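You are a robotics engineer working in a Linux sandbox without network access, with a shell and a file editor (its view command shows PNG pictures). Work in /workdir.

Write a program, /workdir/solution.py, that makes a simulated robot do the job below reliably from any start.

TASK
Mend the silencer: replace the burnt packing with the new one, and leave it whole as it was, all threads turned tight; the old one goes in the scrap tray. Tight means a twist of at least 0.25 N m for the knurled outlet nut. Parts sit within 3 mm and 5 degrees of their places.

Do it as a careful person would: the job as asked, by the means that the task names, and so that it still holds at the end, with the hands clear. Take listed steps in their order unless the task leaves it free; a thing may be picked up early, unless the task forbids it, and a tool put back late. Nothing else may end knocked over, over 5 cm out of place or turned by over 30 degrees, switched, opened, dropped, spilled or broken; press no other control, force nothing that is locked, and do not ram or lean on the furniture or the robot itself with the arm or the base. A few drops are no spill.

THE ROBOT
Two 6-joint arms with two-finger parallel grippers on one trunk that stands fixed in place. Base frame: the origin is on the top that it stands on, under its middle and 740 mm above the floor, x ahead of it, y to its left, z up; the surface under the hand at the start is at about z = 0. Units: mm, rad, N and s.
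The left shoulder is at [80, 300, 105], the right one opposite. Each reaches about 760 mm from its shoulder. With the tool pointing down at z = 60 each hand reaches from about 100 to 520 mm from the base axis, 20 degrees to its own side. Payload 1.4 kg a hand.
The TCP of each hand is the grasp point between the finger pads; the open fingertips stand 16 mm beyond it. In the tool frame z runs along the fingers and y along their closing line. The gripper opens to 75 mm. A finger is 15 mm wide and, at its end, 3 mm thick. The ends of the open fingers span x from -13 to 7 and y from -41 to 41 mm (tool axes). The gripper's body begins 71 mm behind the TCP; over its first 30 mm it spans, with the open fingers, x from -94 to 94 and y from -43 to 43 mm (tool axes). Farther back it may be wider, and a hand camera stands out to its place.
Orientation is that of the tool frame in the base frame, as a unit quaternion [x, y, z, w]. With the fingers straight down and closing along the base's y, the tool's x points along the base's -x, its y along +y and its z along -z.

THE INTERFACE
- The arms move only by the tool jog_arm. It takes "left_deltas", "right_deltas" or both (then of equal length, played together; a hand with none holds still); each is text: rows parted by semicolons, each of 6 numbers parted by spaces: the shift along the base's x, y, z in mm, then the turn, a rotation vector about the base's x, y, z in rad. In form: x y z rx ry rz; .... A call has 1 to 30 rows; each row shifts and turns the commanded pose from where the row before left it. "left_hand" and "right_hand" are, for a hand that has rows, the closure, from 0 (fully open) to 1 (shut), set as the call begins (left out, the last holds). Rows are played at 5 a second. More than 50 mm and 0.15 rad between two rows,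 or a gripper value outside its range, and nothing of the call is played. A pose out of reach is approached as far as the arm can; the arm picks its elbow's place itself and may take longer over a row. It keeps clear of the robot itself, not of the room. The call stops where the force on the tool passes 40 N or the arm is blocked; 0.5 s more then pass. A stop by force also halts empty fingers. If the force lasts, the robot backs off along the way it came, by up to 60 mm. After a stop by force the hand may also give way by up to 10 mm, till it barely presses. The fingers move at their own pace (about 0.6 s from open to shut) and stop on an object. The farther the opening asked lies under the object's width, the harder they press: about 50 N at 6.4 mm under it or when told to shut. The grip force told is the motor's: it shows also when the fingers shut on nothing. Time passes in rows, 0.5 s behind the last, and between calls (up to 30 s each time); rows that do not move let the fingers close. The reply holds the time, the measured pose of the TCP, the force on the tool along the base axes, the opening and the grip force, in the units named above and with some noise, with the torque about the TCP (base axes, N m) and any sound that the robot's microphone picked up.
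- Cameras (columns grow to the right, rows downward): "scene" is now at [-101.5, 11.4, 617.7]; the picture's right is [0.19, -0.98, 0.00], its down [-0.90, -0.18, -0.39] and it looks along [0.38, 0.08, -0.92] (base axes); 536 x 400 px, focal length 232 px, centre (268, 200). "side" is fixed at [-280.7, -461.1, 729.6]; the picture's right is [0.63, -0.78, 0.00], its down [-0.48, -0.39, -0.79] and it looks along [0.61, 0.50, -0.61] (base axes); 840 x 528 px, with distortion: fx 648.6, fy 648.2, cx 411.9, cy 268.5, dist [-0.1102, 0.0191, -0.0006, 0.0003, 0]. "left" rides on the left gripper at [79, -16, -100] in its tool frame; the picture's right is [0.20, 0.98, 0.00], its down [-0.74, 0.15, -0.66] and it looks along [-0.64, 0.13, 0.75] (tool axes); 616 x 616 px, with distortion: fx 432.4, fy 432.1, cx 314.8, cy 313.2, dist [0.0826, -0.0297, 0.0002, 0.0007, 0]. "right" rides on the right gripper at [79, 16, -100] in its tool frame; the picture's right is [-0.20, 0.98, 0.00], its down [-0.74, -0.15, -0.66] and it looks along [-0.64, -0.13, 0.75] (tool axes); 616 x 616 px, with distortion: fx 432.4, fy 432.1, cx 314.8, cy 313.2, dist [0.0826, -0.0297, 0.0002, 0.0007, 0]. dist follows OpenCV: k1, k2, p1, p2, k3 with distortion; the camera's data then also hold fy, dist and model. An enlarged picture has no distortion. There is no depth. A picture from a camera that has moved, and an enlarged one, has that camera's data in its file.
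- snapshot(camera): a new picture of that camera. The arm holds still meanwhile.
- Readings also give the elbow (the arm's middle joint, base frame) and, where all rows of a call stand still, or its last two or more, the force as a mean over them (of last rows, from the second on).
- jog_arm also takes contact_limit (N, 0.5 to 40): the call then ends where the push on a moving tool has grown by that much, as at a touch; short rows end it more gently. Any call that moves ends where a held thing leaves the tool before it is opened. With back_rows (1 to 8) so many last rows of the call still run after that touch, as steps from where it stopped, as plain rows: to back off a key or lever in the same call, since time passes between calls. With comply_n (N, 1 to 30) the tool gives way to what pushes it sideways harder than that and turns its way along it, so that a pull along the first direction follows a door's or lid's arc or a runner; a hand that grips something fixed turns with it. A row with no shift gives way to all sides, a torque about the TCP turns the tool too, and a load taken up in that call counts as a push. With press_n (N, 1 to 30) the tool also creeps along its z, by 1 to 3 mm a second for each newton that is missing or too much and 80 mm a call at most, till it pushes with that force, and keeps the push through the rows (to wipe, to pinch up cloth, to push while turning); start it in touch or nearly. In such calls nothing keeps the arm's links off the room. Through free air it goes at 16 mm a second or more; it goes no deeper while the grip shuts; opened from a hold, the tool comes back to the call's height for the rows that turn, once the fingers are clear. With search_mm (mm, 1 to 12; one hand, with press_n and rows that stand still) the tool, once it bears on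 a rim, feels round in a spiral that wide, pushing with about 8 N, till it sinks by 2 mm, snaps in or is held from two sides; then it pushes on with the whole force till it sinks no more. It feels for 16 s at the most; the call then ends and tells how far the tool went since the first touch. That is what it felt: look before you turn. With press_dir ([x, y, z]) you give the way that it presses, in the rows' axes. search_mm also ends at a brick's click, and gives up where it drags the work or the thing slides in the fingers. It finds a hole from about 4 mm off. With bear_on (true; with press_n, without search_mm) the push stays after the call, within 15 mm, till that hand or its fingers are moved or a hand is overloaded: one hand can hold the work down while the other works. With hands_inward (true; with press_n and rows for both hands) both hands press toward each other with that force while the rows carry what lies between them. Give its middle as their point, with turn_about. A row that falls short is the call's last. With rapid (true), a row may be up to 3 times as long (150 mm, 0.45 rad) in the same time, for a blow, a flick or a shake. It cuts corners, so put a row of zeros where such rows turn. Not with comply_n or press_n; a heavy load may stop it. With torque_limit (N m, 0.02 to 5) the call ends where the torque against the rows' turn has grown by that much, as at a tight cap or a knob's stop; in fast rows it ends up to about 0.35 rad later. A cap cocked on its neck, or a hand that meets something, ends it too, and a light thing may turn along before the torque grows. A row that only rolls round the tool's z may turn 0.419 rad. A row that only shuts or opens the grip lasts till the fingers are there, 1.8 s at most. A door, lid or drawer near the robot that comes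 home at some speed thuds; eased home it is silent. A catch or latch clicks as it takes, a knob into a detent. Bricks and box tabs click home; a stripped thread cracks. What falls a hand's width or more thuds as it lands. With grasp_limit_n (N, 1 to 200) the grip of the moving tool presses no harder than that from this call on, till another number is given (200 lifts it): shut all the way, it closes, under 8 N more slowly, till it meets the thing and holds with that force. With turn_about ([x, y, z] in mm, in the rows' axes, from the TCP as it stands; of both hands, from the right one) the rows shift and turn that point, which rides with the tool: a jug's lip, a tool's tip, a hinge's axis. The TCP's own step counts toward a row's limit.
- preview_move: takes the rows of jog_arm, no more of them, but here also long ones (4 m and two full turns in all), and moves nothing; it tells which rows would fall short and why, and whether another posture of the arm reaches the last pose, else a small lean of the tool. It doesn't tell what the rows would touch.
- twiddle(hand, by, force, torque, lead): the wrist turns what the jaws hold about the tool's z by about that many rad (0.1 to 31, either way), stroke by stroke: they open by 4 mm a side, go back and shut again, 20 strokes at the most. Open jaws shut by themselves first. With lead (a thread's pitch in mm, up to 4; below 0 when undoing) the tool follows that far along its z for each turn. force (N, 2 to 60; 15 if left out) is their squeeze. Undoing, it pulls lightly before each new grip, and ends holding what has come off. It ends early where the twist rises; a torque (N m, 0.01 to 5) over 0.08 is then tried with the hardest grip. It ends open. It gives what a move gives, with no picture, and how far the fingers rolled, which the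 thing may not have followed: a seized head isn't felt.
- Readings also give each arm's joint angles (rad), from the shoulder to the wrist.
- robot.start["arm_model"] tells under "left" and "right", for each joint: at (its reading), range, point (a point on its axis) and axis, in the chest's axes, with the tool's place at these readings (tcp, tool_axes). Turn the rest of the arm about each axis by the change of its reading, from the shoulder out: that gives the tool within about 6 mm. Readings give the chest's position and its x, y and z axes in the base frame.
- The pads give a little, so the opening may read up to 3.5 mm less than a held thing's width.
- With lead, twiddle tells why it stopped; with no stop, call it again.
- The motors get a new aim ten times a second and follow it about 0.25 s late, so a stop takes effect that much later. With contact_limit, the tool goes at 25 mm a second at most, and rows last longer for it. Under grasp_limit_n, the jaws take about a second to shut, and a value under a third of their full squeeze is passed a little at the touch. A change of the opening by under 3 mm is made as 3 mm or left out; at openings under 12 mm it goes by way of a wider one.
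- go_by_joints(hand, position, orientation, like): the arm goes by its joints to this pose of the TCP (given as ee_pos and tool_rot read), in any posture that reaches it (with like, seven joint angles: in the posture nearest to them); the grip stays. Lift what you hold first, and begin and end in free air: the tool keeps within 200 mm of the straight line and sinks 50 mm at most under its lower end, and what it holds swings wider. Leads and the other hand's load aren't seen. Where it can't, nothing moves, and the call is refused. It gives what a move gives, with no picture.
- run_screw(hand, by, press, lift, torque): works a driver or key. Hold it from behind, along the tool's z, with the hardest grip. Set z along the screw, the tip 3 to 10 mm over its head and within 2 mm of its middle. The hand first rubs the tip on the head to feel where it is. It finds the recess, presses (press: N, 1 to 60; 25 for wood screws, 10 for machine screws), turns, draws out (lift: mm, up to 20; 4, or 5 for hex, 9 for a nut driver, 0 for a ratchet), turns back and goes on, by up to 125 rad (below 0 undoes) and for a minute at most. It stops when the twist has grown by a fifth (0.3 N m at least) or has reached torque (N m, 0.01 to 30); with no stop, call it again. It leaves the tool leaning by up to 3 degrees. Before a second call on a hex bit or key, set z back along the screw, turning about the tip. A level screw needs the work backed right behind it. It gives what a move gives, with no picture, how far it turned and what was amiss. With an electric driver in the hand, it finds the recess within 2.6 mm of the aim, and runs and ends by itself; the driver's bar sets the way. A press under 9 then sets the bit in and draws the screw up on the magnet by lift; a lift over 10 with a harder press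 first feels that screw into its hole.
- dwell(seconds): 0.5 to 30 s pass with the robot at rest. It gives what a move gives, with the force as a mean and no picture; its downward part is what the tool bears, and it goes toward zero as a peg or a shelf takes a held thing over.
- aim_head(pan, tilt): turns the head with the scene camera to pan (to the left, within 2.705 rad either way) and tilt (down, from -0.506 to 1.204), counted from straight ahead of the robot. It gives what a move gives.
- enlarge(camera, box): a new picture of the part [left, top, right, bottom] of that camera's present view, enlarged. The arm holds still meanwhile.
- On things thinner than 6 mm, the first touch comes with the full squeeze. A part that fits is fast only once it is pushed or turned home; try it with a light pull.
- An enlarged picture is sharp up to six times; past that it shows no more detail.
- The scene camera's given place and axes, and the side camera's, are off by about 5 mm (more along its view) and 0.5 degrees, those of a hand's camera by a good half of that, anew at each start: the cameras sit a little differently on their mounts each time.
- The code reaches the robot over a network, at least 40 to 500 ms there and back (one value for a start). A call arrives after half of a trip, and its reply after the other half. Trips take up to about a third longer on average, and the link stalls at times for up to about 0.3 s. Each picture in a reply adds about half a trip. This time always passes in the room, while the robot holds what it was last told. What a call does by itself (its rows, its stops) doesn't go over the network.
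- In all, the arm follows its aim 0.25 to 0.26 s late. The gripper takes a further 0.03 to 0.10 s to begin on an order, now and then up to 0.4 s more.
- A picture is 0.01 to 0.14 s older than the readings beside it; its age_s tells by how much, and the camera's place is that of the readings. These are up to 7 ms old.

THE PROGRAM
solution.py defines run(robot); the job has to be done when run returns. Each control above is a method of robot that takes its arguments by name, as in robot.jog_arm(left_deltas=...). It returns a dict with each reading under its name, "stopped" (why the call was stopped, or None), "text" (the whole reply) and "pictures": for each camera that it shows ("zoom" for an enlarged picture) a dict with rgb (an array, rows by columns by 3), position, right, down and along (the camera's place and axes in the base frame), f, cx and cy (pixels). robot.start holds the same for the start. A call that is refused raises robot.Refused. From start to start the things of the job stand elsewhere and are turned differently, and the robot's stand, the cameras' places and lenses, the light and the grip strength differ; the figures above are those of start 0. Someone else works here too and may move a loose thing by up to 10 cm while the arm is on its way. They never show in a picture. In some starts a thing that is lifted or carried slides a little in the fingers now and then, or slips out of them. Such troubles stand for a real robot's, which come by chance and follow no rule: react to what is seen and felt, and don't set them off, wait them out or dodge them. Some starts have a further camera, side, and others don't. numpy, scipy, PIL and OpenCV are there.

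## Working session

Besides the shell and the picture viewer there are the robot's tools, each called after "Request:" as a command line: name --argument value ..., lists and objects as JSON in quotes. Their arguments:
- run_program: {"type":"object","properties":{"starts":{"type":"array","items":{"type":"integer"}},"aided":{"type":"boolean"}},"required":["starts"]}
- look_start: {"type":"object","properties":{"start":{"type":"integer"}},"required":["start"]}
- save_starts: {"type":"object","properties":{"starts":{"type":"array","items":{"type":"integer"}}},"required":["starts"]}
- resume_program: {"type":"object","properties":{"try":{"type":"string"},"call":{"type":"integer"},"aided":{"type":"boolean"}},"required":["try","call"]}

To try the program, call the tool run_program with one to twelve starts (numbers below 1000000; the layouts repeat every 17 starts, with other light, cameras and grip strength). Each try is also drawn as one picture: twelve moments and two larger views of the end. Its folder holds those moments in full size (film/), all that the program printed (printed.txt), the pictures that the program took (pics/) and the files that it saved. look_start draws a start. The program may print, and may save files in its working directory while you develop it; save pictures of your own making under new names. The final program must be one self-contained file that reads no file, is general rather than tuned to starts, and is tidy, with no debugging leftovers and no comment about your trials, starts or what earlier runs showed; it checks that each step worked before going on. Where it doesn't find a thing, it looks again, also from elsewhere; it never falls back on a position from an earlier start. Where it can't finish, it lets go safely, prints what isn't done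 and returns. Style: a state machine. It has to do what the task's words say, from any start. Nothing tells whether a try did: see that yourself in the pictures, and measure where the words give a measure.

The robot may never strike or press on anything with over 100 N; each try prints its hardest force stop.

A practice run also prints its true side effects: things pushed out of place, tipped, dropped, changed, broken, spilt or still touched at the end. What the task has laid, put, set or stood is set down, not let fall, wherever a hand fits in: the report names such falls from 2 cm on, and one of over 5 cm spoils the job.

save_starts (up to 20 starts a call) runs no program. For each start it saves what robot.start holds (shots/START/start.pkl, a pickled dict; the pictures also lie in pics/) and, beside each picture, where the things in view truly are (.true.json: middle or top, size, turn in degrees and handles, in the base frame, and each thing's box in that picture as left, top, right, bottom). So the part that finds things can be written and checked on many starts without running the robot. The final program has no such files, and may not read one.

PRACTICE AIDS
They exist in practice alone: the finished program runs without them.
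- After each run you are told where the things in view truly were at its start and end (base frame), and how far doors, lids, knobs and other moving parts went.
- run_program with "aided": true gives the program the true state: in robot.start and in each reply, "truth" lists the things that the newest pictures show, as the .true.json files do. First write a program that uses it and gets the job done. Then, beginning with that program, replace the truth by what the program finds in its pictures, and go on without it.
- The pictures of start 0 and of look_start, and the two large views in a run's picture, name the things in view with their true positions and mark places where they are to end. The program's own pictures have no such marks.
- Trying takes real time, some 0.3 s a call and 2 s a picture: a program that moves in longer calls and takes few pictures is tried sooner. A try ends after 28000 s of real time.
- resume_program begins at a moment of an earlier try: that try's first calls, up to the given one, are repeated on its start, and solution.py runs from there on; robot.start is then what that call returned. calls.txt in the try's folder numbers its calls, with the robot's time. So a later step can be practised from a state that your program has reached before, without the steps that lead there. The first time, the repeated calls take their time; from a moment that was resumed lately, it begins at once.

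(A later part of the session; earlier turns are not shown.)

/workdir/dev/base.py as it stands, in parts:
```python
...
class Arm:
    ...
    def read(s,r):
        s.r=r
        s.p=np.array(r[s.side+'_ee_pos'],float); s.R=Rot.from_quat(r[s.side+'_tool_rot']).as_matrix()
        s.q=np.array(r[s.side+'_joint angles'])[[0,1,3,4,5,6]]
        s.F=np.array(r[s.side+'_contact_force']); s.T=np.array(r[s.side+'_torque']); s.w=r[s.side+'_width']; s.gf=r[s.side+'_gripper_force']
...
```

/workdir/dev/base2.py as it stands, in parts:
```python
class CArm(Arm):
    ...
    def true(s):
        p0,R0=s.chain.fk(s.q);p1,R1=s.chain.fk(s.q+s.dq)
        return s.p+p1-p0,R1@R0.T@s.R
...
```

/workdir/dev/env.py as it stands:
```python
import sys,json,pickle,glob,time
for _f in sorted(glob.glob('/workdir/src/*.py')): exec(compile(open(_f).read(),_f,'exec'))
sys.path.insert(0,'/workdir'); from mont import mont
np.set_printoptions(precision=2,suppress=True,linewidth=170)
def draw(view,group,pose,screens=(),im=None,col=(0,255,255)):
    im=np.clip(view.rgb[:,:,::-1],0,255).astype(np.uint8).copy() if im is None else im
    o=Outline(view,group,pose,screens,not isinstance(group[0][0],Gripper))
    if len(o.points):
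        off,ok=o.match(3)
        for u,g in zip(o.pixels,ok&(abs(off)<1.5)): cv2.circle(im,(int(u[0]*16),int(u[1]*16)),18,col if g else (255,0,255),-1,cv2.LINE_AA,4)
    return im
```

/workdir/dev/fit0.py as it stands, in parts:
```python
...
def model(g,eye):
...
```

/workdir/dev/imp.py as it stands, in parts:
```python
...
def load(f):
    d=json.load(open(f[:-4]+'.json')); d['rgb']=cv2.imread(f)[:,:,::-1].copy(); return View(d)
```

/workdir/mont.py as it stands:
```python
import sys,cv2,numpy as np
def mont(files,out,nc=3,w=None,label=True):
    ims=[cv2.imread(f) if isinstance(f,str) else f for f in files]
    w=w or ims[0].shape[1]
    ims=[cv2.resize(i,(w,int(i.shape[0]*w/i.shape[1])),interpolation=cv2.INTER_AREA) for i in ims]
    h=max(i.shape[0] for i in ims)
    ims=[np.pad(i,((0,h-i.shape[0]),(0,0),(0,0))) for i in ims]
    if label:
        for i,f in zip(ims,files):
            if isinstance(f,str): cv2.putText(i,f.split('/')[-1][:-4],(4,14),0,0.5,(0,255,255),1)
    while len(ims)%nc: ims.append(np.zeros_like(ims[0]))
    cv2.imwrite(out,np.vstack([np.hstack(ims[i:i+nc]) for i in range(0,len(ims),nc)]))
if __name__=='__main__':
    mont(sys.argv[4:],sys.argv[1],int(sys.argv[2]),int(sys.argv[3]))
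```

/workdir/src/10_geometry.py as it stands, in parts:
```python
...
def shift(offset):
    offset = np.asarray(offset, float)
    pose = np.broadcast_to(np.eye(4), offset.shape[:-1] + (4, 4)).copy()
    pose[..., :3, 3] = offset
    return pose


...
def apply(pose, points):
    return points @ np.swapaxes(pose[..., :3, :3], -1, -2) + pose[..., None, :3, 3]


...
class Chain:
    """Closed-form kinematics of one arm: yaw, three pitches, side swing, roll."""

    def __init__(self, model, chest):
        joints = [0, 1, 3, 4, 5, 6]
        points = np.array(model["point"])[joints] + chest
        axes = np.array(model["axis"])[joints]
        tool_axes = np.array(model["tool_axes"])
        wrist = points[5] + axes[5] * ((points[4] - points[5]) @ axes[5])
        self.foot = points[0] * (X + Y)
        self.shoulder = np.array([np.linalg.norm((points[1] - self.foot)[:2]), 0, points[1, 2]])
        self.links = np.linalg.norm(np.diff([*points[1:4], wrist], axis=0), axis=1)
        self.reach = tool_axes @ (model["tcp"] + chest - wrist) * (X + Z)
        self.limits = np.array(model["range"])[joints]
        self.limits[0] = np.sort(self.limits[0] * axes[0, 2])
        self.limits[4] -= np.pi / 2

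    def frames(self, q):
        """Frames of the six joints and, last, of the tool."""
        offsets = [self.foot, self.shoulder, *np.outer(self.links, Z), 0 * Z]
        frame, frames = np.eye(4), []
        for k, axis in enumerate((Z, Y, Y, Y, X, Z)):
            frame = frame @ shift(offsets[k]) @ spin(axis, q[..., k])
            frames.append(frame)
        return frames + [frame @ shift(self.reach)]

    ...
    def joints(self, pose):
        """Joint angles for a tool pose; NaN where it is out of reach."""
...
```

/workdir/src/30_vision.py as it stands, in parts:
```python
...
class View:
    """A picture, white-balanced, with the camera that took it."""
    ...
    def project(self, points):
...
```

```bash
cd /workdir && cat dev/base.py dev/base2.py dev/kin.py dev/cal.py dev/e5.py dev/e6.py; cat shots/0/pics/*scene.true.json; python3 -c "
import pickle
s=pickle.load(open('shots/0/start.pkl','rb'))
print(s.keys()); print(s['arm_model']); print(s['text'])
"
```

```text
import pickle, cv2
LOG=[]
class Arm:
    def __init__(s,robot,side):
        s.robot=robot;s.side=side
        st=robot.start
        model=st.get('arm_model') or pickle.load(open('/workdir/shots/2/start.pkl','rb'))['arm_model']
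        s.chain=Chain(model[side],np.array([0,0,105.])) if model else None
        s.base=np.array([60,300. if side=='left' else -300.,0])
        s.read(st); s.cp,s.cR=s.p.copy(),s.R.copy()
    def read(s,r):
        s.r=r
        s.p=np.array(r[s.side+'_ee_pos'],float); s.R=Rot.from_quat(r[s.side+'_tool_rot']).as_matrix()
        s.q=np.array(r[s.side+'_joint angles'])[[0,1,3,4,5,6]]
        s.F=np.array(r[s.side+'_contact_force']); s.T=np.array(r[s.side+'_torque']); s.w=r[s.side+'_width']; s.gf=r[s.side+'_gripper_force']
    def jog(s,rows,grip=None,**kw):
        a={s.side+'_deltas':';'.join(' '.join('%.4f'%v for v in r) for r in rows)}
        if grip is not None: a[s.side+'_hand']=grip
        r=s.robot.jog_arm(**a,**kw); s.read(r)
        for row in rows:
            s.cp=s.cp+np.array(row[:3]); s.cR=rotv(row[3:])@s.cR
        s.extra=[l for l in r['text'].split('\n') if not l.startswith(('clock','left_','right_','chest','head','truth')) and 'joints allow' not in l]
        if s.extra: print('   !',s.extra)
        return r
    def move(s,p,R,step=35,turn=0.12,**kw):
        d=np.array(p)-s.cp; w=logr(R@s.cR.T)
        n=int(max(1,np.ceil(np.linalg.norm(d)/step),np.ceil(np.linalg.norm(w)/turn)))
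        rows=[np.r_[d,w]/n]*n
        while rows:
            r=s.jog(rows[:30],**kw); rows=rows[30:]
        return r
    def az(s,p): return np.arctan2(p[1]-s.base[1],p[0]-s.base[0])
    def show(s,t=''):
        print(t,s.side[0],'t%.1f'%s.r['clock'],'p',s.p,'dp',np.round(s.p-s.cp,1),'dR',np.round(np.degrees(logr(s.R@s.cR.T)),1),'F',s.F,'T',s.T,'w',s.w,s.gf)
def truth(r):
    t=r['truth']
    return {o['name']:o for o in (t['things'] if isinstance(t,dict) else t) if 'centre' in o}
def snap(robot,cam,tag='',arm=None):
    r=robot.snapshot(camera=cam)
    LOG.append((tag,cam,r['pictures'][cam],None if arm is None else {k:v for k,v in arm.r.items() if k!='pictures'},r.get('truth')))
    return r
def zoom(robot,cam,box,tag='',arm=None):
    r=robot.enlarge(camera=cam,box=[int(b) for b in box])
    LOG.append((tag,cam+'_zoom',r['pictures']['zoom'],None if arm is None else {k:v for k,v in arm.r.items() if k!='pictures'},r.get('truth')))
    return r
def dump(robot):
    pickle.dump((LOG,{k:v for k,v in robot.start.items()}),open('log.pkl','wb'))
def look_pose(arm,target,az,elev,dist):
    """tool pose so that the hand camera looks at target"""
    sg=1 if arm.side=='right' else -1
    tilt=np.radians(50)-elev
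    R=tool_rot(az+sg*0.2,tilt)
    along=R@np.array([-0.64,-0.13*sg,0.75]);along/=np.linalg.norm(along)
    cam=target-along*dist
    return cam-R@np.array([79,16*sg,-100]),R
class CArm(Arm):
    dq=np.zeros(6)
    def true(s):
        p0,R0=s.chain.fk(s.q);p1,R1=s.chain.fk(s.q+s.dq)
        return s.p+p1-p0,R1@R0.T@s.R
    def toread(s,p,R):
        q=s.chain.ik(np.array(p,float),R,np.r_[s.q[:5],0]); q[5]=(q[5]+np.pi)%(2*np.pi)-np.pi
        m=s.chain.margin(q-s.dq)
        if m<0.01: print('   margin',m)
        return s.chain.fk(q-s.dq)
    def go(s,p,R,fix=1,**kw):
        a,b=s.toread(p,R); r=s.move(a,b,**kw)
        for _ in range(fix):
            s.jog([np.r_[a-s.p,logr(b@s.R.T)]])
        return r
    def path(s,poses,**kw):
        rows=[];cp,cR=s.cp,s.cR
        for p,R in poses:
            a,b=s.toread(p,R); rows.append(np.r_[a-cp,logr(b@cR.T)]);cp,cR=a,b
        return s.jog(rows,**kw)
    def hand(s,g,n=3,**kw): return s.jog([np.zeros(6)]*n,grip=g,**kw)
    def show(s,t=''):
        p,R=s.true()
        print(t,'t%.0f'%s.r['clock'],np.round(p,1),'dp',np.round(s.p-s.cp,1),'dR',np.round(np.degrees(logr(s.R@s.cR.T)),1),'F',s.F,'T',s.T,'w',s.w,s.gf)
def tell(r,names=('nut','cap','can','burnt','new')):
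    print('    ',[(n.split()[-1],o['centre'],o['yaw'],o['tilt']) for n,o in truth(r).items() if any(k in n for k in names) and 'spray' not in n])
import numpy as np
from scipy.spatial.transform import Rotation as Rot
def rotv(v): return Rot.from_rotvec(v).as_matrix()
def logr(R): return Rot.from_matrix(R).as_rotvec()
def tool_rot(az,tilt,roll=0.0):
    return rotv([0,0,az])@rotv([0,-tilt,0])@np.diag([-1.,1,-1])@rotv([0,0,roll])
class Chain:
    def __init__(s,m,chest):
        idx=[0,1,3,4,5,6]; s.idx=idx
        s.q0=np.array(m['at'])[idx]; s.lim=np.array(m['range'])[idx]
        s.p=np.array(m['point'])[idx]+chest; s.a=np.array(m['axis'])[idx]; s.a/=np.linalg.norm(s.a,axis=1)[:,None]
        s.tcp=np.array(m['tcp'])+chest; s.R=Rot.from_matrix(np.array(m['tool_axes']).T).as_matrix()
    def fk(s,q,full=False):
        R=np.eye(3);t=np.zeros(3);P=[];A=[]
        for i in range(6):
            P.append(R@s.p[i]+t);A.append(R@s.a[i])
            Ri=rotv(s.a[i]*(q[i]-s.q0[i])); t=t+R@(s.p[i]-Ri@s.p[i]);R=R@Ri
        p=R@s.tcp+t
        if full: return p,R@s.R,np.array(P),np.array(A)
        return p,R@s.R
    def ik(s,p,R,q=None):
        q=(s.q0 if q is None else q).copy()
        for _ in range(60):
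            pp,RR,P,A=s.fk(q,True)
            e=np.r_[(p-pp)/200,logr(R@RR.T)]
            if np.linalg.norm(e)<1e-4: return q
            J=np.vstack([np.cross(A,pp-P).T/200,A.T])
            d=np.linalg.solve(J.T@J+1e-4*np.eye(6),J.T@e); q+=d*min(1,0.4/np.abs(d).max())
        return None
    def margin(s,q): return -9 if q is None else np.minimum(q-s.lim[:,0],s.lim[:,1]-q).min()
exec(open('/workdir/dev/imp.py').read())
from scipy.optimize import least_squares
out,model=pickle.load(open(sys.argv[1]+'/poses.pkl','rb'))
for side in ('right','left'):
    ch=Chain(model[side],np.array([0,0,105.]))
    D=[o for o in out if o[0]==side]
    Q=[np.array(o[1][side+'_joint angles'])[ch.idx] for o in D]
    print('fk check',np.abs([ch.fk(q)[0]-o[1][side+'_ee_pos'] for q,o in zip(Q,D)]).max(0))
    def res(x,mode):
        r=[]
        for q,o in zip(Q,D):
            p,R,P,A=ch.fk(q,True)
            dq=np.radians(x[:6])
            if mode>0:
                com=[(P[1]+P[2])/2,(P[2]+P[3])/2,P[4],P[5]+R[:,2]*30];ms=[1.4,1.0,0.8,0.9]
                tau=np.array([sum(m*9.81e-3*np.cross(c-P[j],[0,0,-1])@A[j] for k,(c,m) in enumerate(zip(com,ms)) if k+1>=j or k==3 or (k==2 and j<=4)) for j in range(6)])
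                dq=dq+np.radians(tau*x[12:18])
            p2,R2=ch.fk(q+dq)
            p2=p2+R2@x[6:9]; R2=R2@rotv(np.radians(x[9:12]))
            pr=np.array(o[1][side+'_ee_pos'])
            r.append(np.r_[p2+pr-p-o[2],np.degrees(logr(R2@o[3].T))*3])
        return np.array(r)
    for mode in (0,1):
        s=least_squares(lambda x:np.r_[res(x,mode).ravel(),x[:6]/2*.3,x[6:9]/2.5*.3,x[9:12]/0.3*.3,x[12:]/1*.3],np.zeros(18))
        r=res(s.x,mode);r[:,3:]/=3
        print(side,mode,s.x,'rms',np.sqrt((r**2).mean(0)))
    print(r)
def zoomat(robot,arm,P,size):
    v=View(robot.snapshot(camera=arm.side)['pictures'][arm.side]) if not hasattr(arm,'v') else arm.v
    arm.v=v; u=v.project(np.array(P)-[7,10,-8]*np.array(arm.side=='left')); h=size/2*v.f[0]/np.linalg.norm(P-v.t)
    return zoom(robot,arm.side,np.clip([u[0]-h,u[1]-h,u[0]+h,u[1]+h],0,615),'',arm)
def run(robot):
    c=np.array([290,-50,0.])
    a=CArm(robot,'right'); a.dq=np.radians([-0.4,0,0.45,0.91,0.6,2.01]); az=a.az(c)
    b=CArm(robot,'left'); b.dq=np.radians([-0.7,1.21,0.28,2.83,0.67,-1.69])
    a.go(c+[0,0,160],tool_rot(az,0,-1.57),fix=0)
    n=np.array([380,-220,0.])
    a.go(n+[0,0,150],tool_rot(a.az(n),0,-1.57),fix=0)
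    zoomat(robot,b,c+[0,0,115],80)
    a.go(n+[0,0,30],tool_rot(a.az(n),0,-1.57),fix=0)
    a.go(n+[0,0,15],tool_rot(a.az(n),0,-1.57),fix=0); a.show('nut down')
    a.hand(0.0); tell(snap(robot,'right','',a))
    a.go(n+[0,0,140],tool_rot(a.az(n),0,-1.0),fix=0)
    R=tool_rot(az,np.radians(45))
    a.go(c+[0,0,70]-R[:,2]*110,R,fix=0); snap(robot,'right','',a)
    a.go(c+[0,0,70],R); a.show('at can'); snap(robot,'right','',a)
    a.hand(1.0,5,grasp_limit_n=30); a.show(); snap(robot,'right','',a); snap(robot,'left','',b)
    for z in (74,78,82,90,100,130,170,205):
        a.go(c+[0,0,z],R,fix=0); a.show()
        if z in (90,130,205): tell(snap(robot,'right','',a))
    snap(robot,'left','',b)
    zoomat(robot,b,c+[0,0,30],100); zoomat(robot,b,c+[0,0,115],100); zoomat(robot,b,c+[0,0,190],130)
    dump(robot)
def run(robot):
    T=truth(robot.start); c=np.array(T['silencer can']['centre']); c[2]=0
    A={s:CArm(robot,s) for s in ('right','left')}
    def home(a):
        sg=1 if a.side=='left' else -1
        a.move(a.base+rotv([0,0,sg*0.9])@[220,0,230.],tool_rot(sg*0.9,0.35))
    robot.aim_head(pan=0.0,tilt=1.0)
    for a in A.values():
        a.move(a.base+[250,0,160],tool_rot(0,0.1)); home(a)
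        for g in (0.0,0.45,0.0):
            a.hand(g); snap(robot,a.side,'finger',a)
    snap(robot,'scene','scene')
    rng=np.random.default_rng(1)
    for a in A.values():
        az=a.az(c); n=0
        a.move(a.base+rotv([0,0,az])@[200,0,230.],tool_rot(az,0.35))
        for yaw in (0,0.3,0.7,1.1,1.5,1.7,1.2,0.6,0,-0.4,-0.8,-1.2,-1.6,-1.7,-1.0,-0.4,0.0):
            for k in range(60):
                tilt=rng.uniform(-0.6,0.5) if abs(yaw)>1.05 else rng.uniform(0.1,0.8)
                R=rotv([0,0,az+yaw])@rotv([rng.uniform(-.25,.25),0,0])@tool_rot(0,tilt)
                along=R@np.array([-0.64-0.74*-0.15,0,0.75+0.66*0.15]);along/=np.linalg.norm(along)
                p=c+[0,0,40]-along*rng.uniform(240,330)-R@[79,0,-100]
                if p[2]<172 or p[0]>c[0]+20: continue
                if a.chain.margin(a.chain.ik(p,R))>0.05: break
            else: continue
            a.go(p,R,fix=0); snap(robot,a.side,'v',a); n+=1
        print(a.side,n)
        a.move(a.base+rotv([0,0,az])@[200,0,230.],tool_rot(az,0.35)); home(a)
    r=robot.preview_move(right_deltas='100 100 0 0 0 0; 0 200 0 0 0 0; -250 100 0 0 0 0');print(r['text'],list(r))
    r=robot.preview_move(right_deltas='10 10 0 0 0 0');print(r['text'],list(r))
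    dump(robot)
{"time_s": 0.0, "things": [{"name": "new packing", "centre": [254.0, -203.0, 25.0], "size": [51.0, 51.0, 70.0], "yaw": -119.0, "tilt": 90, "foot_top_z": [0.0, 51.0], "box": [352, 170, 381, 199]}, {"name": "silencer can", "centre": [240.0, 0.0, 59.0], "size": [58.0, 58.0, 90.0], "yaw": -90.0, "tilt": 0, "foot_top_z": [14.0, 104.0], "box": [284, 162, 309, 187]}, {"name": "silencer end cap", "centre": [240.0, 0.0, 106.0], "size": [58.0, 58.0, 20.0], "yaw": -90.0, "tilt": 0, "foot_top_z": [96.0, 116.0], "box": [287, 152, 310, 171]}, {"name": "knurled outlet nut", "centre": [240.0, 0.0, 124.0], "size": [41.0, 41.0, 17.0], "yaw": -90.0, "tilt": 0, "foot_top_z": [116.0, 133.0], "box": [291, 148, 308, 166]}, {"name": "scrap tray", "top": [250.0, 260.0, 4.0], "size": [164.0, 124.0], "yaw": -90.0}, {"name": "leaflet", "centre": [506.0, 165.0, 133.0], "size": [420.0, 193.0, 265.0], "yaw": -99.0, "tilt": 0, "foot_top_z": [0.0, 265.0], "box": [191, 0, 344, 143]}, {"name": "scrap tray", "centre": [250.0, 260.0, 18.0], "size": [170.0, 130.0, 35.0], "yaw": -90.0, "tilt": 0, "foot_top_z": [0.0, 35.0], "box": [174, 135, 242, 185]}, {"name": "anti-seize tin", "centre": [660.0, -580.0, 35.0], "size": [77.0, 77.0, 70.0], "yaw": -67.0, "tilt": 0, "foot_top_z": [0.0, 70.0], "box": [464, 79, 501, 113]}, {"name": "spray can", "centre": [660.0, 600.0, 105.0], "size": [65.0, 62.0, 210.0], "yaw": -114.0, "tilt": 0, "foot_top_z": [0.0, 210.0], "box": [156, 36, 165, 61]}]}dict_keys(['stopped', 'text', 'clock', 'left_ee_pos', 'left_tool_rot', 'left_contact_force', 'left_torque', 'left_width', 'left_gripper_force', 'left_joint angles', 'left_elbow', 'right_ee_pos', 'right_tool_rot', 'right_contact_force', 'right_torque', 'right_width', 'right_gripper_force', 'right_joint angles', 'right_elbow',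 'chest position', 'chest axes', 'head pan, tilt', 'pictures', 'arm_model'])
{'left': {'at': [0.00698, 0.44698, 0.00017, 1.32593, 1.38597, 1.56416, 0.00489], 'range': [[-2.58309, 3.01942], [-1.53589, 2.05949], [0.0, 0.0], [0.03491, 3.05433], [-1.53589, 1.53589], [0.03491, 3.10669], [-2.05949, 2.05949]], 'point': [[60.0, 300.0, -40.9], [80.0, 299.8, 0.0], [80.0, 299.8, 0.0], [194.1, 299.0, 238.1], [446.1, 297.3, 247.7], [484.4, 297.1, 173.0], [444.3, 297.1, 138.4]], 'axis': [[0.0, 0.0, -1.0], [0.0069, 1.0, 0.0], [0.0, 0.0, 0.0], [0.0069, 1.0, 0.0], [0.0069, 1.0, 0.0], [0.9998, -0.0069, -0.0172], [0.0173, 0.0065, 0.9998]], 'slides': [False, False, False, False, False, False, False], 'tcp': [398.0, 296.4, 8.2], 'tool_axes': [[-0.9999, 0.0021, 0.0172], [0.002, 1.0, -0.0065], [-0.0173, -0.0065, -0.9998]]}, 'right': {'at': [0.00733, 0.46007, 0.0, 1.28212, 1.42768, 1.56765, 0.00698], 'range': [[-2.58309, 3.01942], [-1.53589, 2.05949], [0.0, 0.0], [0.03491, 3.05433], [-1.53589, 1.53589], [0.03491, 3.10669], [-2.05949, 2.05949]], 'point': [[60.0, -300.0, -40.9], [80.0, -299.8, 0.0], [80.0, -299.8, 0.0], [197.2, -299.0, 236.6], [448.8, -297.1, 253.9], [486.2, -296.9, 178.9], [445.7, -297.1, 144.7]], 'axis': [[0.0, 0.0, 1.0], [-0.0074, 1.0, 0.0], [0.0, 0.0, 0.0], [-0.0074, 1.0, 0.0], [-0.0074, 1.0, 0.0], [-0.9996, -0.0073, 0.0282], [-0.0283, 0.0029, -0.9996]], 'slides': [False, False, False, False, False, False, False], 'tcp': [398.1, -296.7, 15.0], 'tool_axes': [[-0.9996, -0.0003, 0.0283], [-0.0003, 1.0, 0.0029], [-0.0283, 0.0029, -0.9996]]}}
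clock: 0.0
left_ee_pos: [397.9, 296.3, 113.0]
left_tool_rot: [0.001, 1.0, -0.003, -0.009]
left_contact_force: [0.7, 0.1, -0.1]
left_torque: [0.01, 0.0, 0.04]
left_width: 75.0
left_gripper_force: 0.1
left_joint angles: [0.007, 0.447, 0.0, 1.326, 1.386, 1.564, 0.005]
left_elbow: [194.0, 299.1, 343.0]
right_ee_pos: [398.2, -296.7, 119.8]
right_tool_rot: [0.0, 1.0, 0.002, -0.014]
right_contact_force: [0.0, -0.2, 0.4]
right_torque: [0.04, 0.03, 0.03]
right_width: 75.0
right_gripper_force: 0.1
right_joint angles: [0.007, 0.461, 0.0, 1.283, 1.428, 1.567, 0.007]
right_elbow: [196.8, -298.8, 341.9]
chest position: [0.1, -0.2, 105.0]
chest axes: [[1.0, 0.0, 0.0], [0.0, 1.0, 0.0], [0.0, 0.0, 1.0]]
head pan, tilt: [0.194, 1.169]
```

View /workdir/start0/pics/000_side.png

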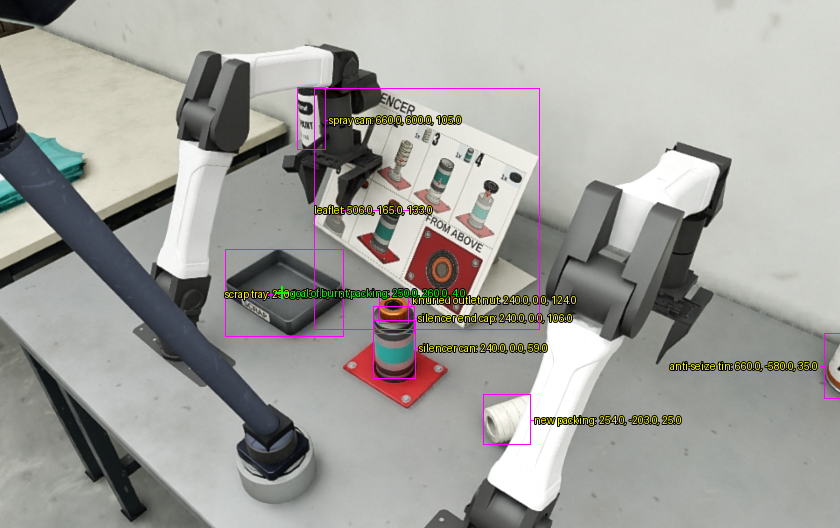

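```bash
cd /workdir && python3 -c "
import json,glob
for s in range(17):
    T={}
    for f in glob.glob(f'shots/{s}/pics/*.true.json'):
        for o in json.load(open(f))['things']:
            if 'centre' in o: T[o['name']]=o
    g=lambda n:(T[n]['centre'][:2],T[n]['yaw']) if n in T else None
    print(s,'sil',g('silencer can'),'new',g('new packing'),'tray',g('scrap tray'),'leaf',g('leaflet'))
"; ls runs runs/007_start2 runs/007_start2/pics runs/008_start0/pics | head -120; python3 mont.py view/a.png 4 400 runs/007_start2/pics/*.png
```

```text
0 sil ([240.0, 0.0], -90.0) new ([254.0, -203.0], -119.0) tray ([250.0, 260.0], -90.0) leaf ([506.0, 165.0], -99.0)
1 sil ([290.0, -150.0], -90.0) new ([155.0, -100.0], 71.0) tray ([300.0, 110.0], -90.0) leaf ([551.0, 157.0], -94.0)
2 sil ([290.0, -50.0], -90.0) new ([258.0, -215.0], -13.0) tray ([300.0, 210.0], -90.0) leaf ([612.0, 174.0], -107.0)
3 sil ([240.0, -100.0], -90.0) new ([275.0, -351.0], 140.0) tray ([250.0, 160.0], -90.0) leaf ([490.0, 77.0], -98.0)
4 sil ([290.0, -100.0], -90.0) new ([98.0, -140.0], -20.0) tray ([300.0, 160.0], -90.0) leaf ([565.0, 17.0], -72.0)
5 sil ([290.0, -50.0], -90.0) new ([164.0, -139.0], 92.0) tray ([300.0, 210.0], -90.0) leaf ([584.0, 66.0], -96.0)
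6 sil ([290.0, 50.0], -90.0) new ([328.0, -145.0], -117.0) tray ([300.0, 310.0], -90.0) leaf ([634.0, 276.0], -102.0)
7 sil ([290.0, -100.0], -90.0) new ([323.0, -244.0], 19.0) tray ([300.0, 160.0], -90.0) leaf ([568.0, 97.0], -109.0)
8 sil ([290.0, 50.0], -90.0) new ([251.0, -120.0], 8.0) tray ([300.0, 310.0], -90.0) leaf ([575.0, 235.0], -104.0)
9 sil ([290.0, -50.0], -90.0) new ([149.0, -213.0], 7.0) tray ([300.0, 210.0], -90.0) leaf ([581.0, 194.0], -87.0)
10 sil ([290.0, 0.0], -90.0) new ([215.0, 27.0], -2.0) tray ([300.0, 260.0], -90.0) leaf ([592.0, 109.0], -78.0)
11 sil ([240.0, 0.0], -90.0) new ([31.0, -109.0], 69.0) tray ([250.0, 260.0], -90.0) leaf ([571.0, 217.0], -99.0)
12 sil ([290.0, -50.0], -90.0) new ([379.0, -182.0], -124.0) tray ([300.0, 210.0], -90.0) leaf ([593.0, 139.0], -80.0)
13 sil ([290.0, -100.0], -90.0) new ([330.0, -246.0], -87.0) tray ([300.0, 160.0], -90.0) leaf ([644.0, 176.0], -83.0)
14 sil ([240.0, 0.0], -90.0) new ([116.0, -115.0], -109.0) tray ([250.0, 260.0], -90.0) leaf ([521.0, 292.0], -75.0)
15 sil ([290.0, -50.0], -90.0) new ([410.0, -169.0], -64.0) tray ([300.0, 210.0], -90.0) leaf ([549.0, 301.0], -88.0)
16 sil ([240.0, -100.0], -90.0) new ([303.0, -245.0], -111.0) tray ([250.0, 160.0], -90.0) leaf ([555.0, 177.0], -92.0)
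runs:
002_start0
003_start2
004_start2
005_start2
006_start2
007_start2
008_start0
008_start10
008_start7
008_start8

runs/007_start2:
calls.txt
film
film.png
log.pkl
pics
printed.txt
solution.py

runs/007_start2/pics:
102_zoom.json
102_zoom.png
105_left.json
105_left.png
106_zoom.json
106_zoom.png
110_right.json
110_right.png
114_right.json
114_right.png
117_right.json
117_right.png
119_right.json
119_right.png
120_left.json
120_left.png
126_right.json
126_right.png
129_right.json
129_right.png
132_right.json
132_right.png
133_left.json
133_left.png
134_zoom.json
134_zoom.png
135_zoom.json
135_zoom.png
136_zoom.json
136_zoom.png

runs/008_start0/pics:
000_left.json
000_left.png
000_right.json
000_right.png
000_scene.json
000_scene.png
000_side.json
000_side.png
006_right.json
006_right.png
008_right.json
008_right.png
010_right.json
010_right.png
015_left.json
015_left.png
017_left.json
017_left.png
019_left.json
019_left.png
020_scene.json
020_scene.png
023_right.json
023_right.png
025_right.json
025_right.png
028_right.json
028_right.png
030_right.json
030_right.png
032_right.json
032_right.png
034_right.json
034_right.png
037_right.json
037_right.png
039_right.json
039_right.png
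041_right.json
041_right.png
043_right.json
043_right.png
046_right.json
046_right.png
048_right.json
048_right.png
050_right.json
050_right.png
052_right.json
052_right.png
054_right.json
054_right.png
057_right.json
057_right.png
062_left.json
062_left.png
065_left.json
065_left.png
067_left.json
067_left.png
069_left.json
069_left.png
071_left.json
071_left.png
073_left.json
073_left.png
```

View /workdir/view/a.png

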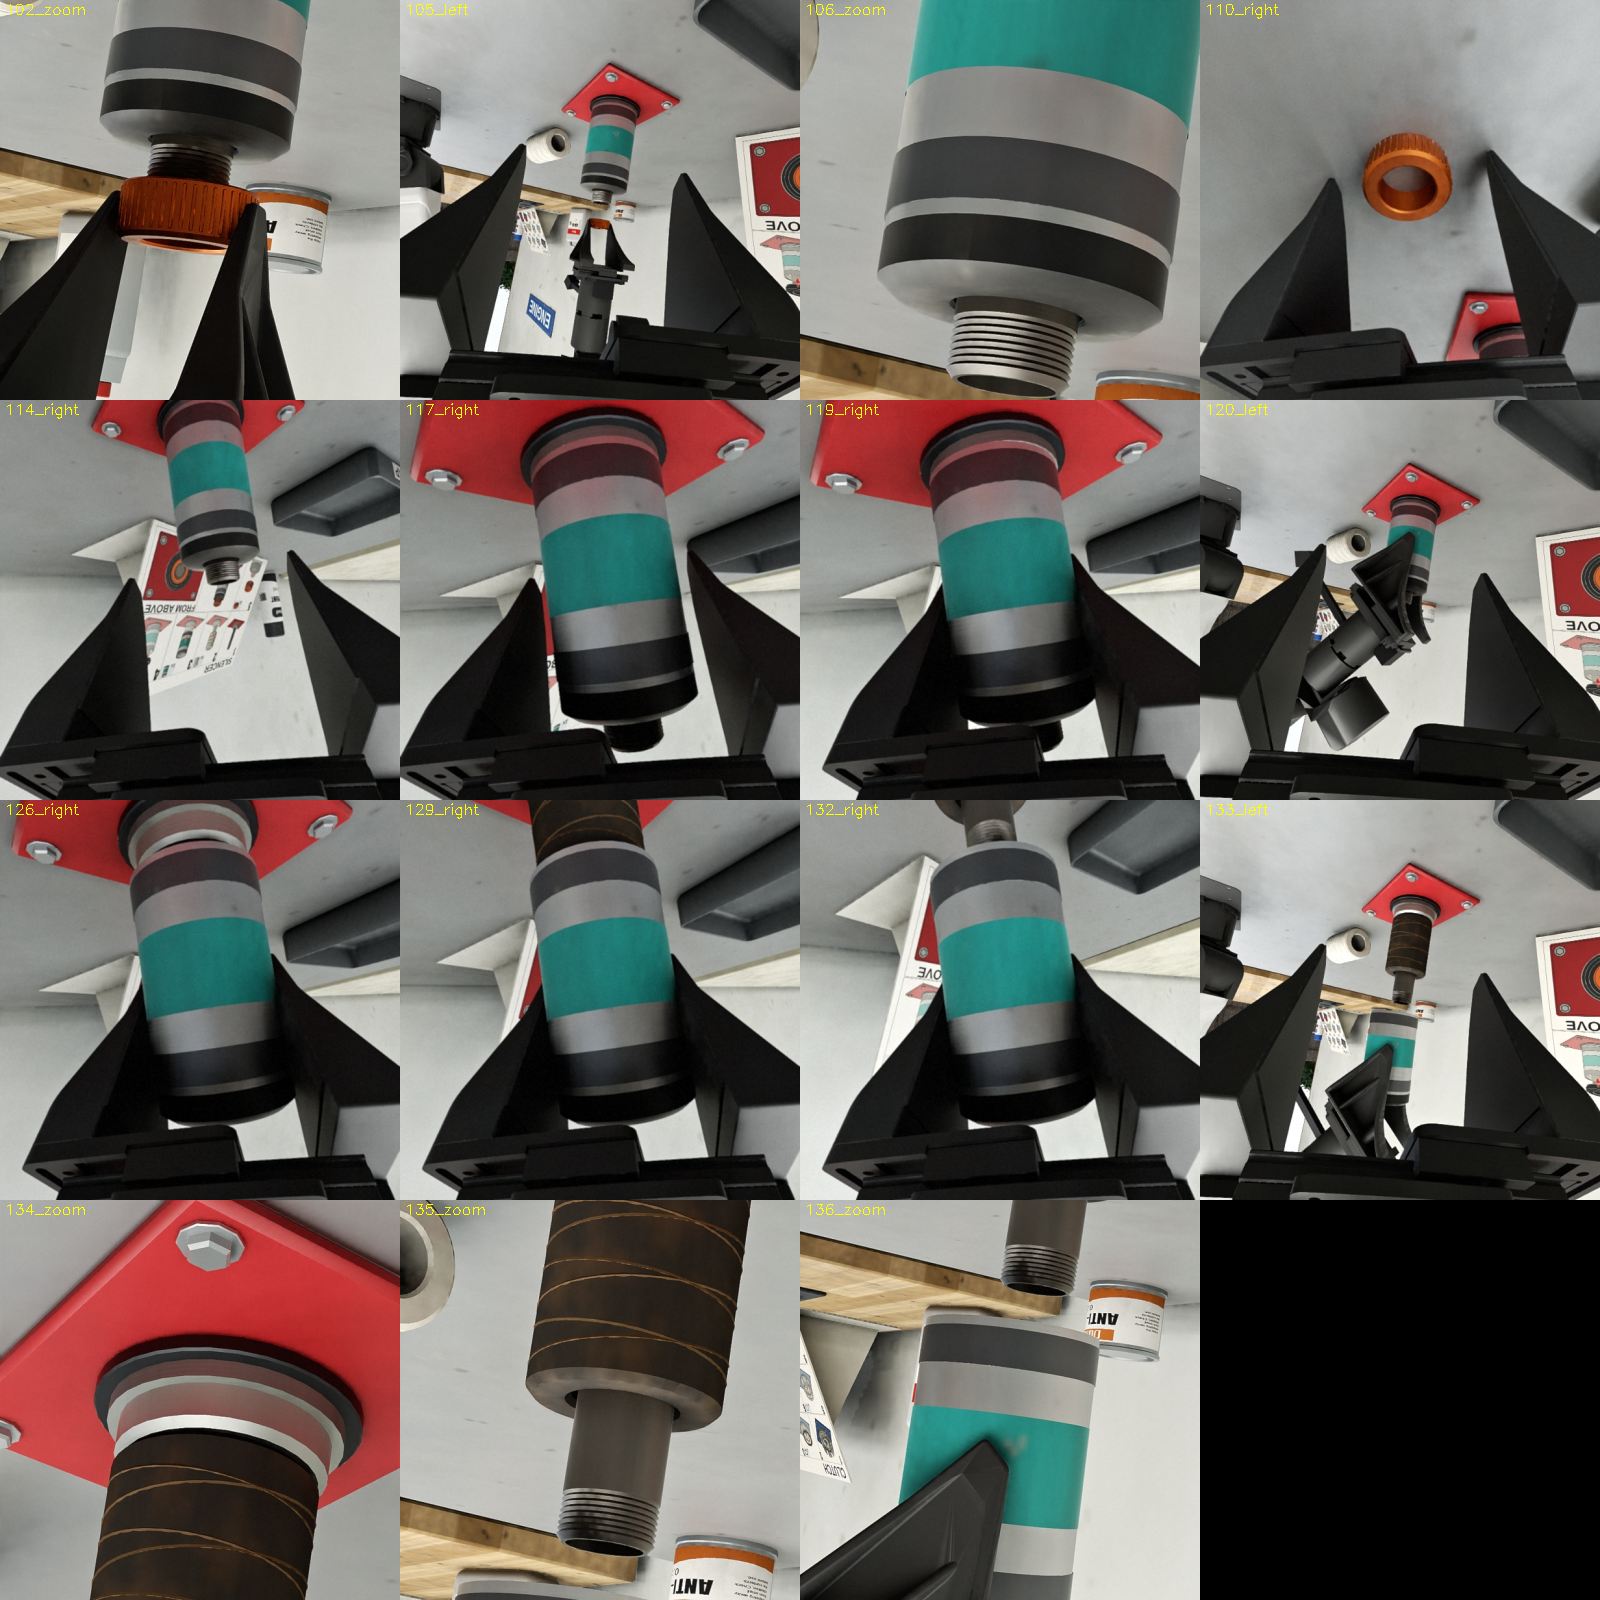

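```bash
cd /workdir && python3 mont.py view/a.png 4 480 runs/008_start*/pics/020_scene.png shots/{1,3,4,5,9,11,12,14}/pics/*scene.png; cat runs/008_start0/pics/020_scene.json runs/008_start0/pics/023_right.json
```

```text
{"position": [-88.4, 0.0, 628.9], "right": [-0.0001, -1.0, 0.0], "down": [-0.8412, 0.0, -0.5408], "along": [0.5408, 0.0, -0.8412], "f": 232.2, "cx": 268.0, "cy": 200.0, "age_s": 0.015}{"position": [155.2, -275.0, 250.7], "right": [0.5232, 0.8367, -0.1618], "down": [0.5614, -0.1955, 0.8041], "along": [0.6412, -0.5116, -0.572], "f": 432.4, "cx": 314.8, "cy": 313.2, "fy": 432.1, "dist": [0.0826, -0.0297, 0.0002, 0.0007, 0], "model": "radial", "age_s": 0.017}
```

View /workdir/view/a.png

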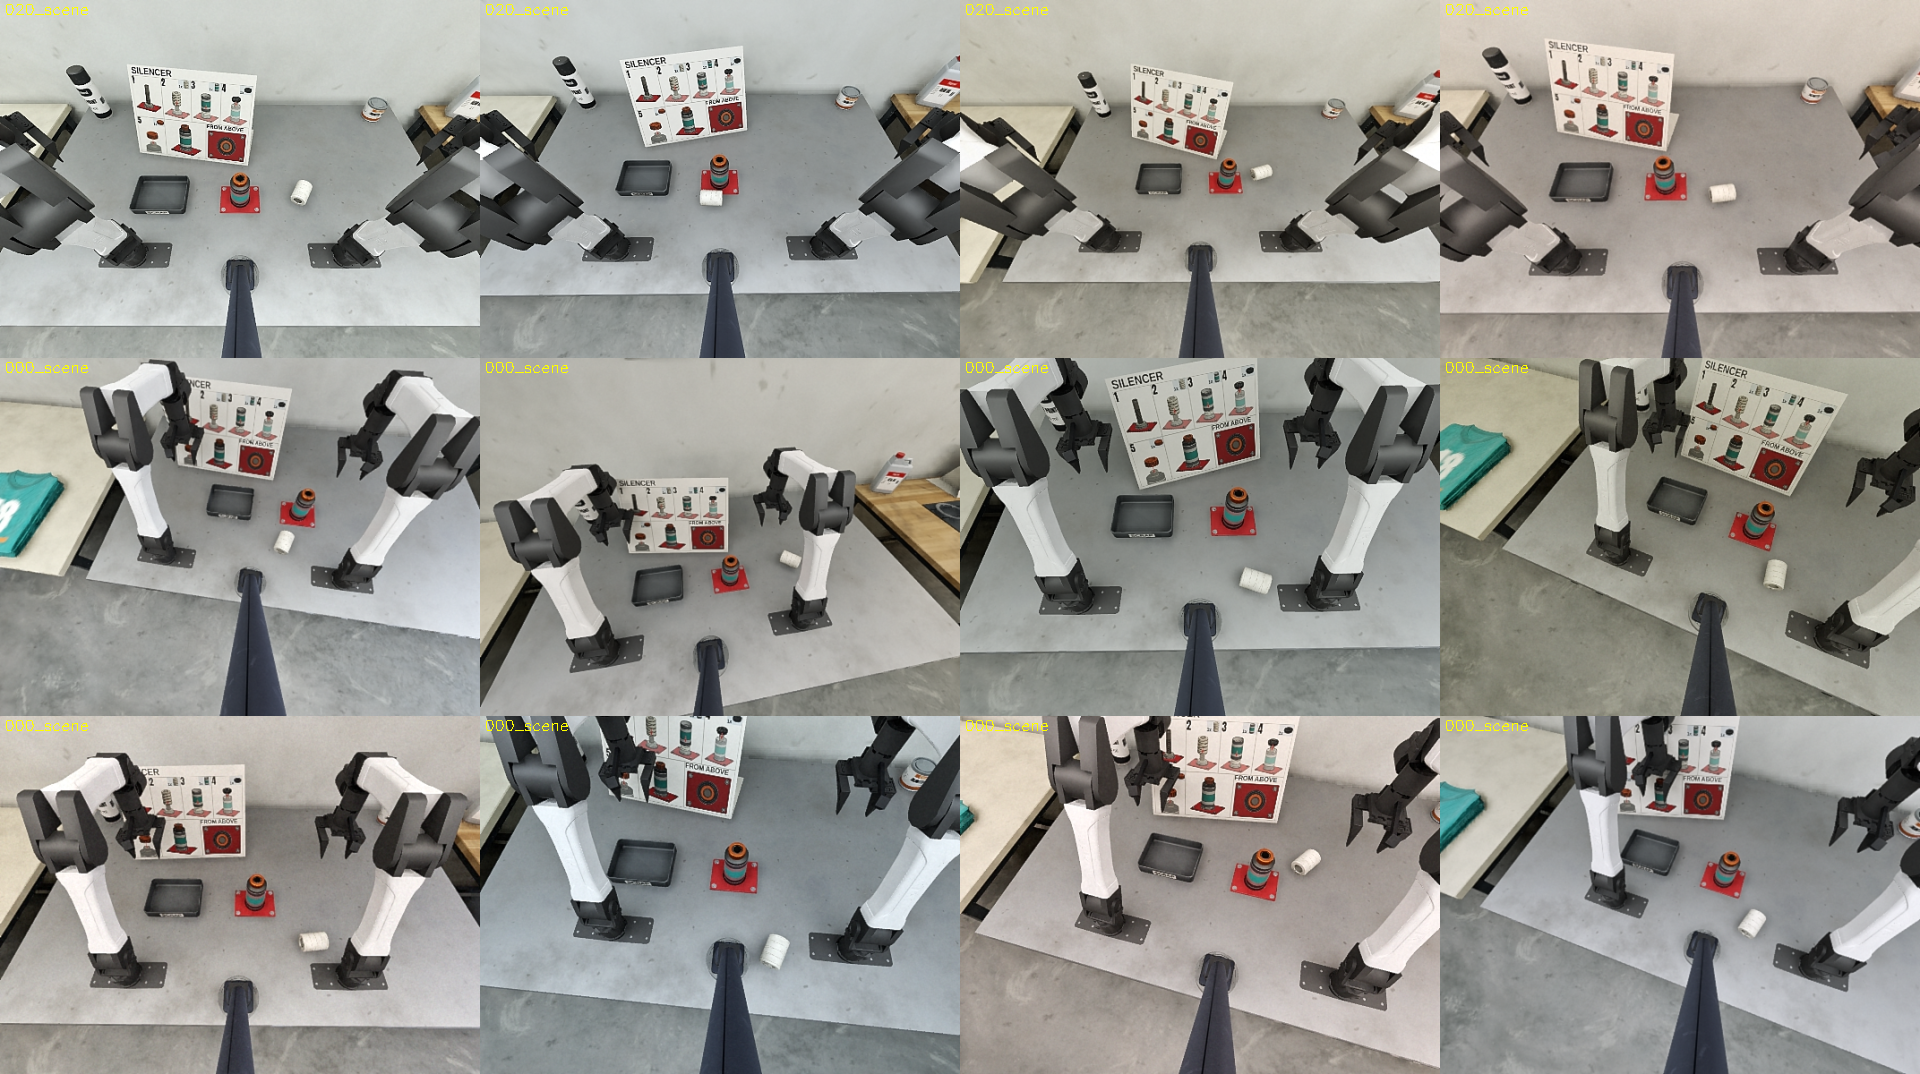

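```bash
cd /workdir && python3 - <<'E'
s=open('src/10_geometry.py').read()
s=s.replace("""        self.limits = np.array(model["range"])[joints]
        self.limits[0] = np.sort(self.limits[0] * axes[0, 2])
        self.limits[4] -= np.pi / 2
""","""        tool = shift(model["tcp"] + chest)
        tool[:3, :3] = tool_axes.T
        now = self.joints(tool)
        senses = [axis @ frame[:3, :3] @ own for axis, frame, own in zip(axes, self.frames(now), self.AXES)]
        travel = (np.array(model["range"]) - np.array(model["at"])[:, None])[joints]
        self.limits = np.sort(now[:, None] + travel * np.sign(senses)[:, None], axis=1)
""")
s=s.replace('''three pitches, side swing, roll."""
''','''three pitches, side swing, roll."""

    AXES = (Z, Y, Y, Y, X, Z)
''')
s=s.replace("enumerate((Z, Y, Y, Y, X, Z))","enumerate(self.AXES)")
open('src/10_geometry.py','w').write(s)
E
cat > /tmp/t2.py <<'E'
exec(open('/workdir/dev/env.py').read())
L,st=pickle.load(open('runs/007_start2/log.pkl','rb'))
st=pickle.load(open('shots/2/start.pkl','rb'))
for side in ('right','left'):
    ch=Chain(st['arm_model'][side],np.array([0,0,105.]));print(ch.foot,ch.shoulder,ch.links,ch.reach,ch.limits.ravel())
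def T_(r,s):
    T=shift(r[s+'_ee_pos']);T[:3,:3]=Rotation.from_quat(r[s+'_tool_rot']).as_matrix();return T
def box(im,v,T,c,h,col,k=3):
    import itertools
    C=np.array(list(itertools.product([-1,1],repeat=3)))
    for i in range(8):
        for j in range(i):
            if abs(C[i]-C[j]).sum()==2:
                u=v.project(apply(T,np.array([c+C[i]*h,c+C[j]*h],float)))*k
                cv2.line(im,tuple(u[0].astype(int)),tuple(u[1].astype(int)),col,1,cv2.LINE_AA)
ims=[]
for s in range(17):
    st=pickle.load(open(f'shots/{s}/start.pkl','rb'))
    for cam in ('side','scene'):
        if cam not in st['pictures'] or s>3: continue
        v=View(st['pictures'][cam]);k=3 if cam=='side' else 5
        im=cv2.resize(np.clip((v.rgb[:,:,::-1]/255)**0.5*255,0,255).astype(np.uint8),None,fx=k,fy=k,interpolation=cv2.INTER_CUBIC)
        for side in ('left','right'):
            T=T_(st,side)
            box(im,v,T,np.array([-40,0,-86]),np.array([43,94,15]),(0,255,0),k)
            box(im,v,T,np.array([79,16*(1 if side=='right' else -1),-100]),np.array([3,3,3]),(0,0,255),k)
            u=(v.project(apply(T,np.array([[-30,0,-70.]])))[0]*k).astype(int)
            c=im[max(u[1]-250,0):u[1]+250,max(u[0]-250,0):u[0]+250]
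            if c.shape[:2]==(500,500): ims.append(c.copy())
mont(ims[:12],'view/a.png',4,450)
E
python3 /tmp/t2.py
```

```text
[  60. -300.    0.] [ 20.   0. 105.] [264.04 252.24  74.03] [ 43.96  -0.   166.29] [-2.58  3.02 -1.54  2.06 -0.21  2.81 -1.3   1.78 -1.54  1.54 -2.06  2.06]
[ 60. 300.   0.] [ 20.   0. 105.] [264.07 252.22  73.95] [ 44.05   0.   166.36] [-3.02  2.58 -1.54  2.06 -0.21  2.81 -1.3   1.78 -1.54  1.54 -2.06  2.06]
```

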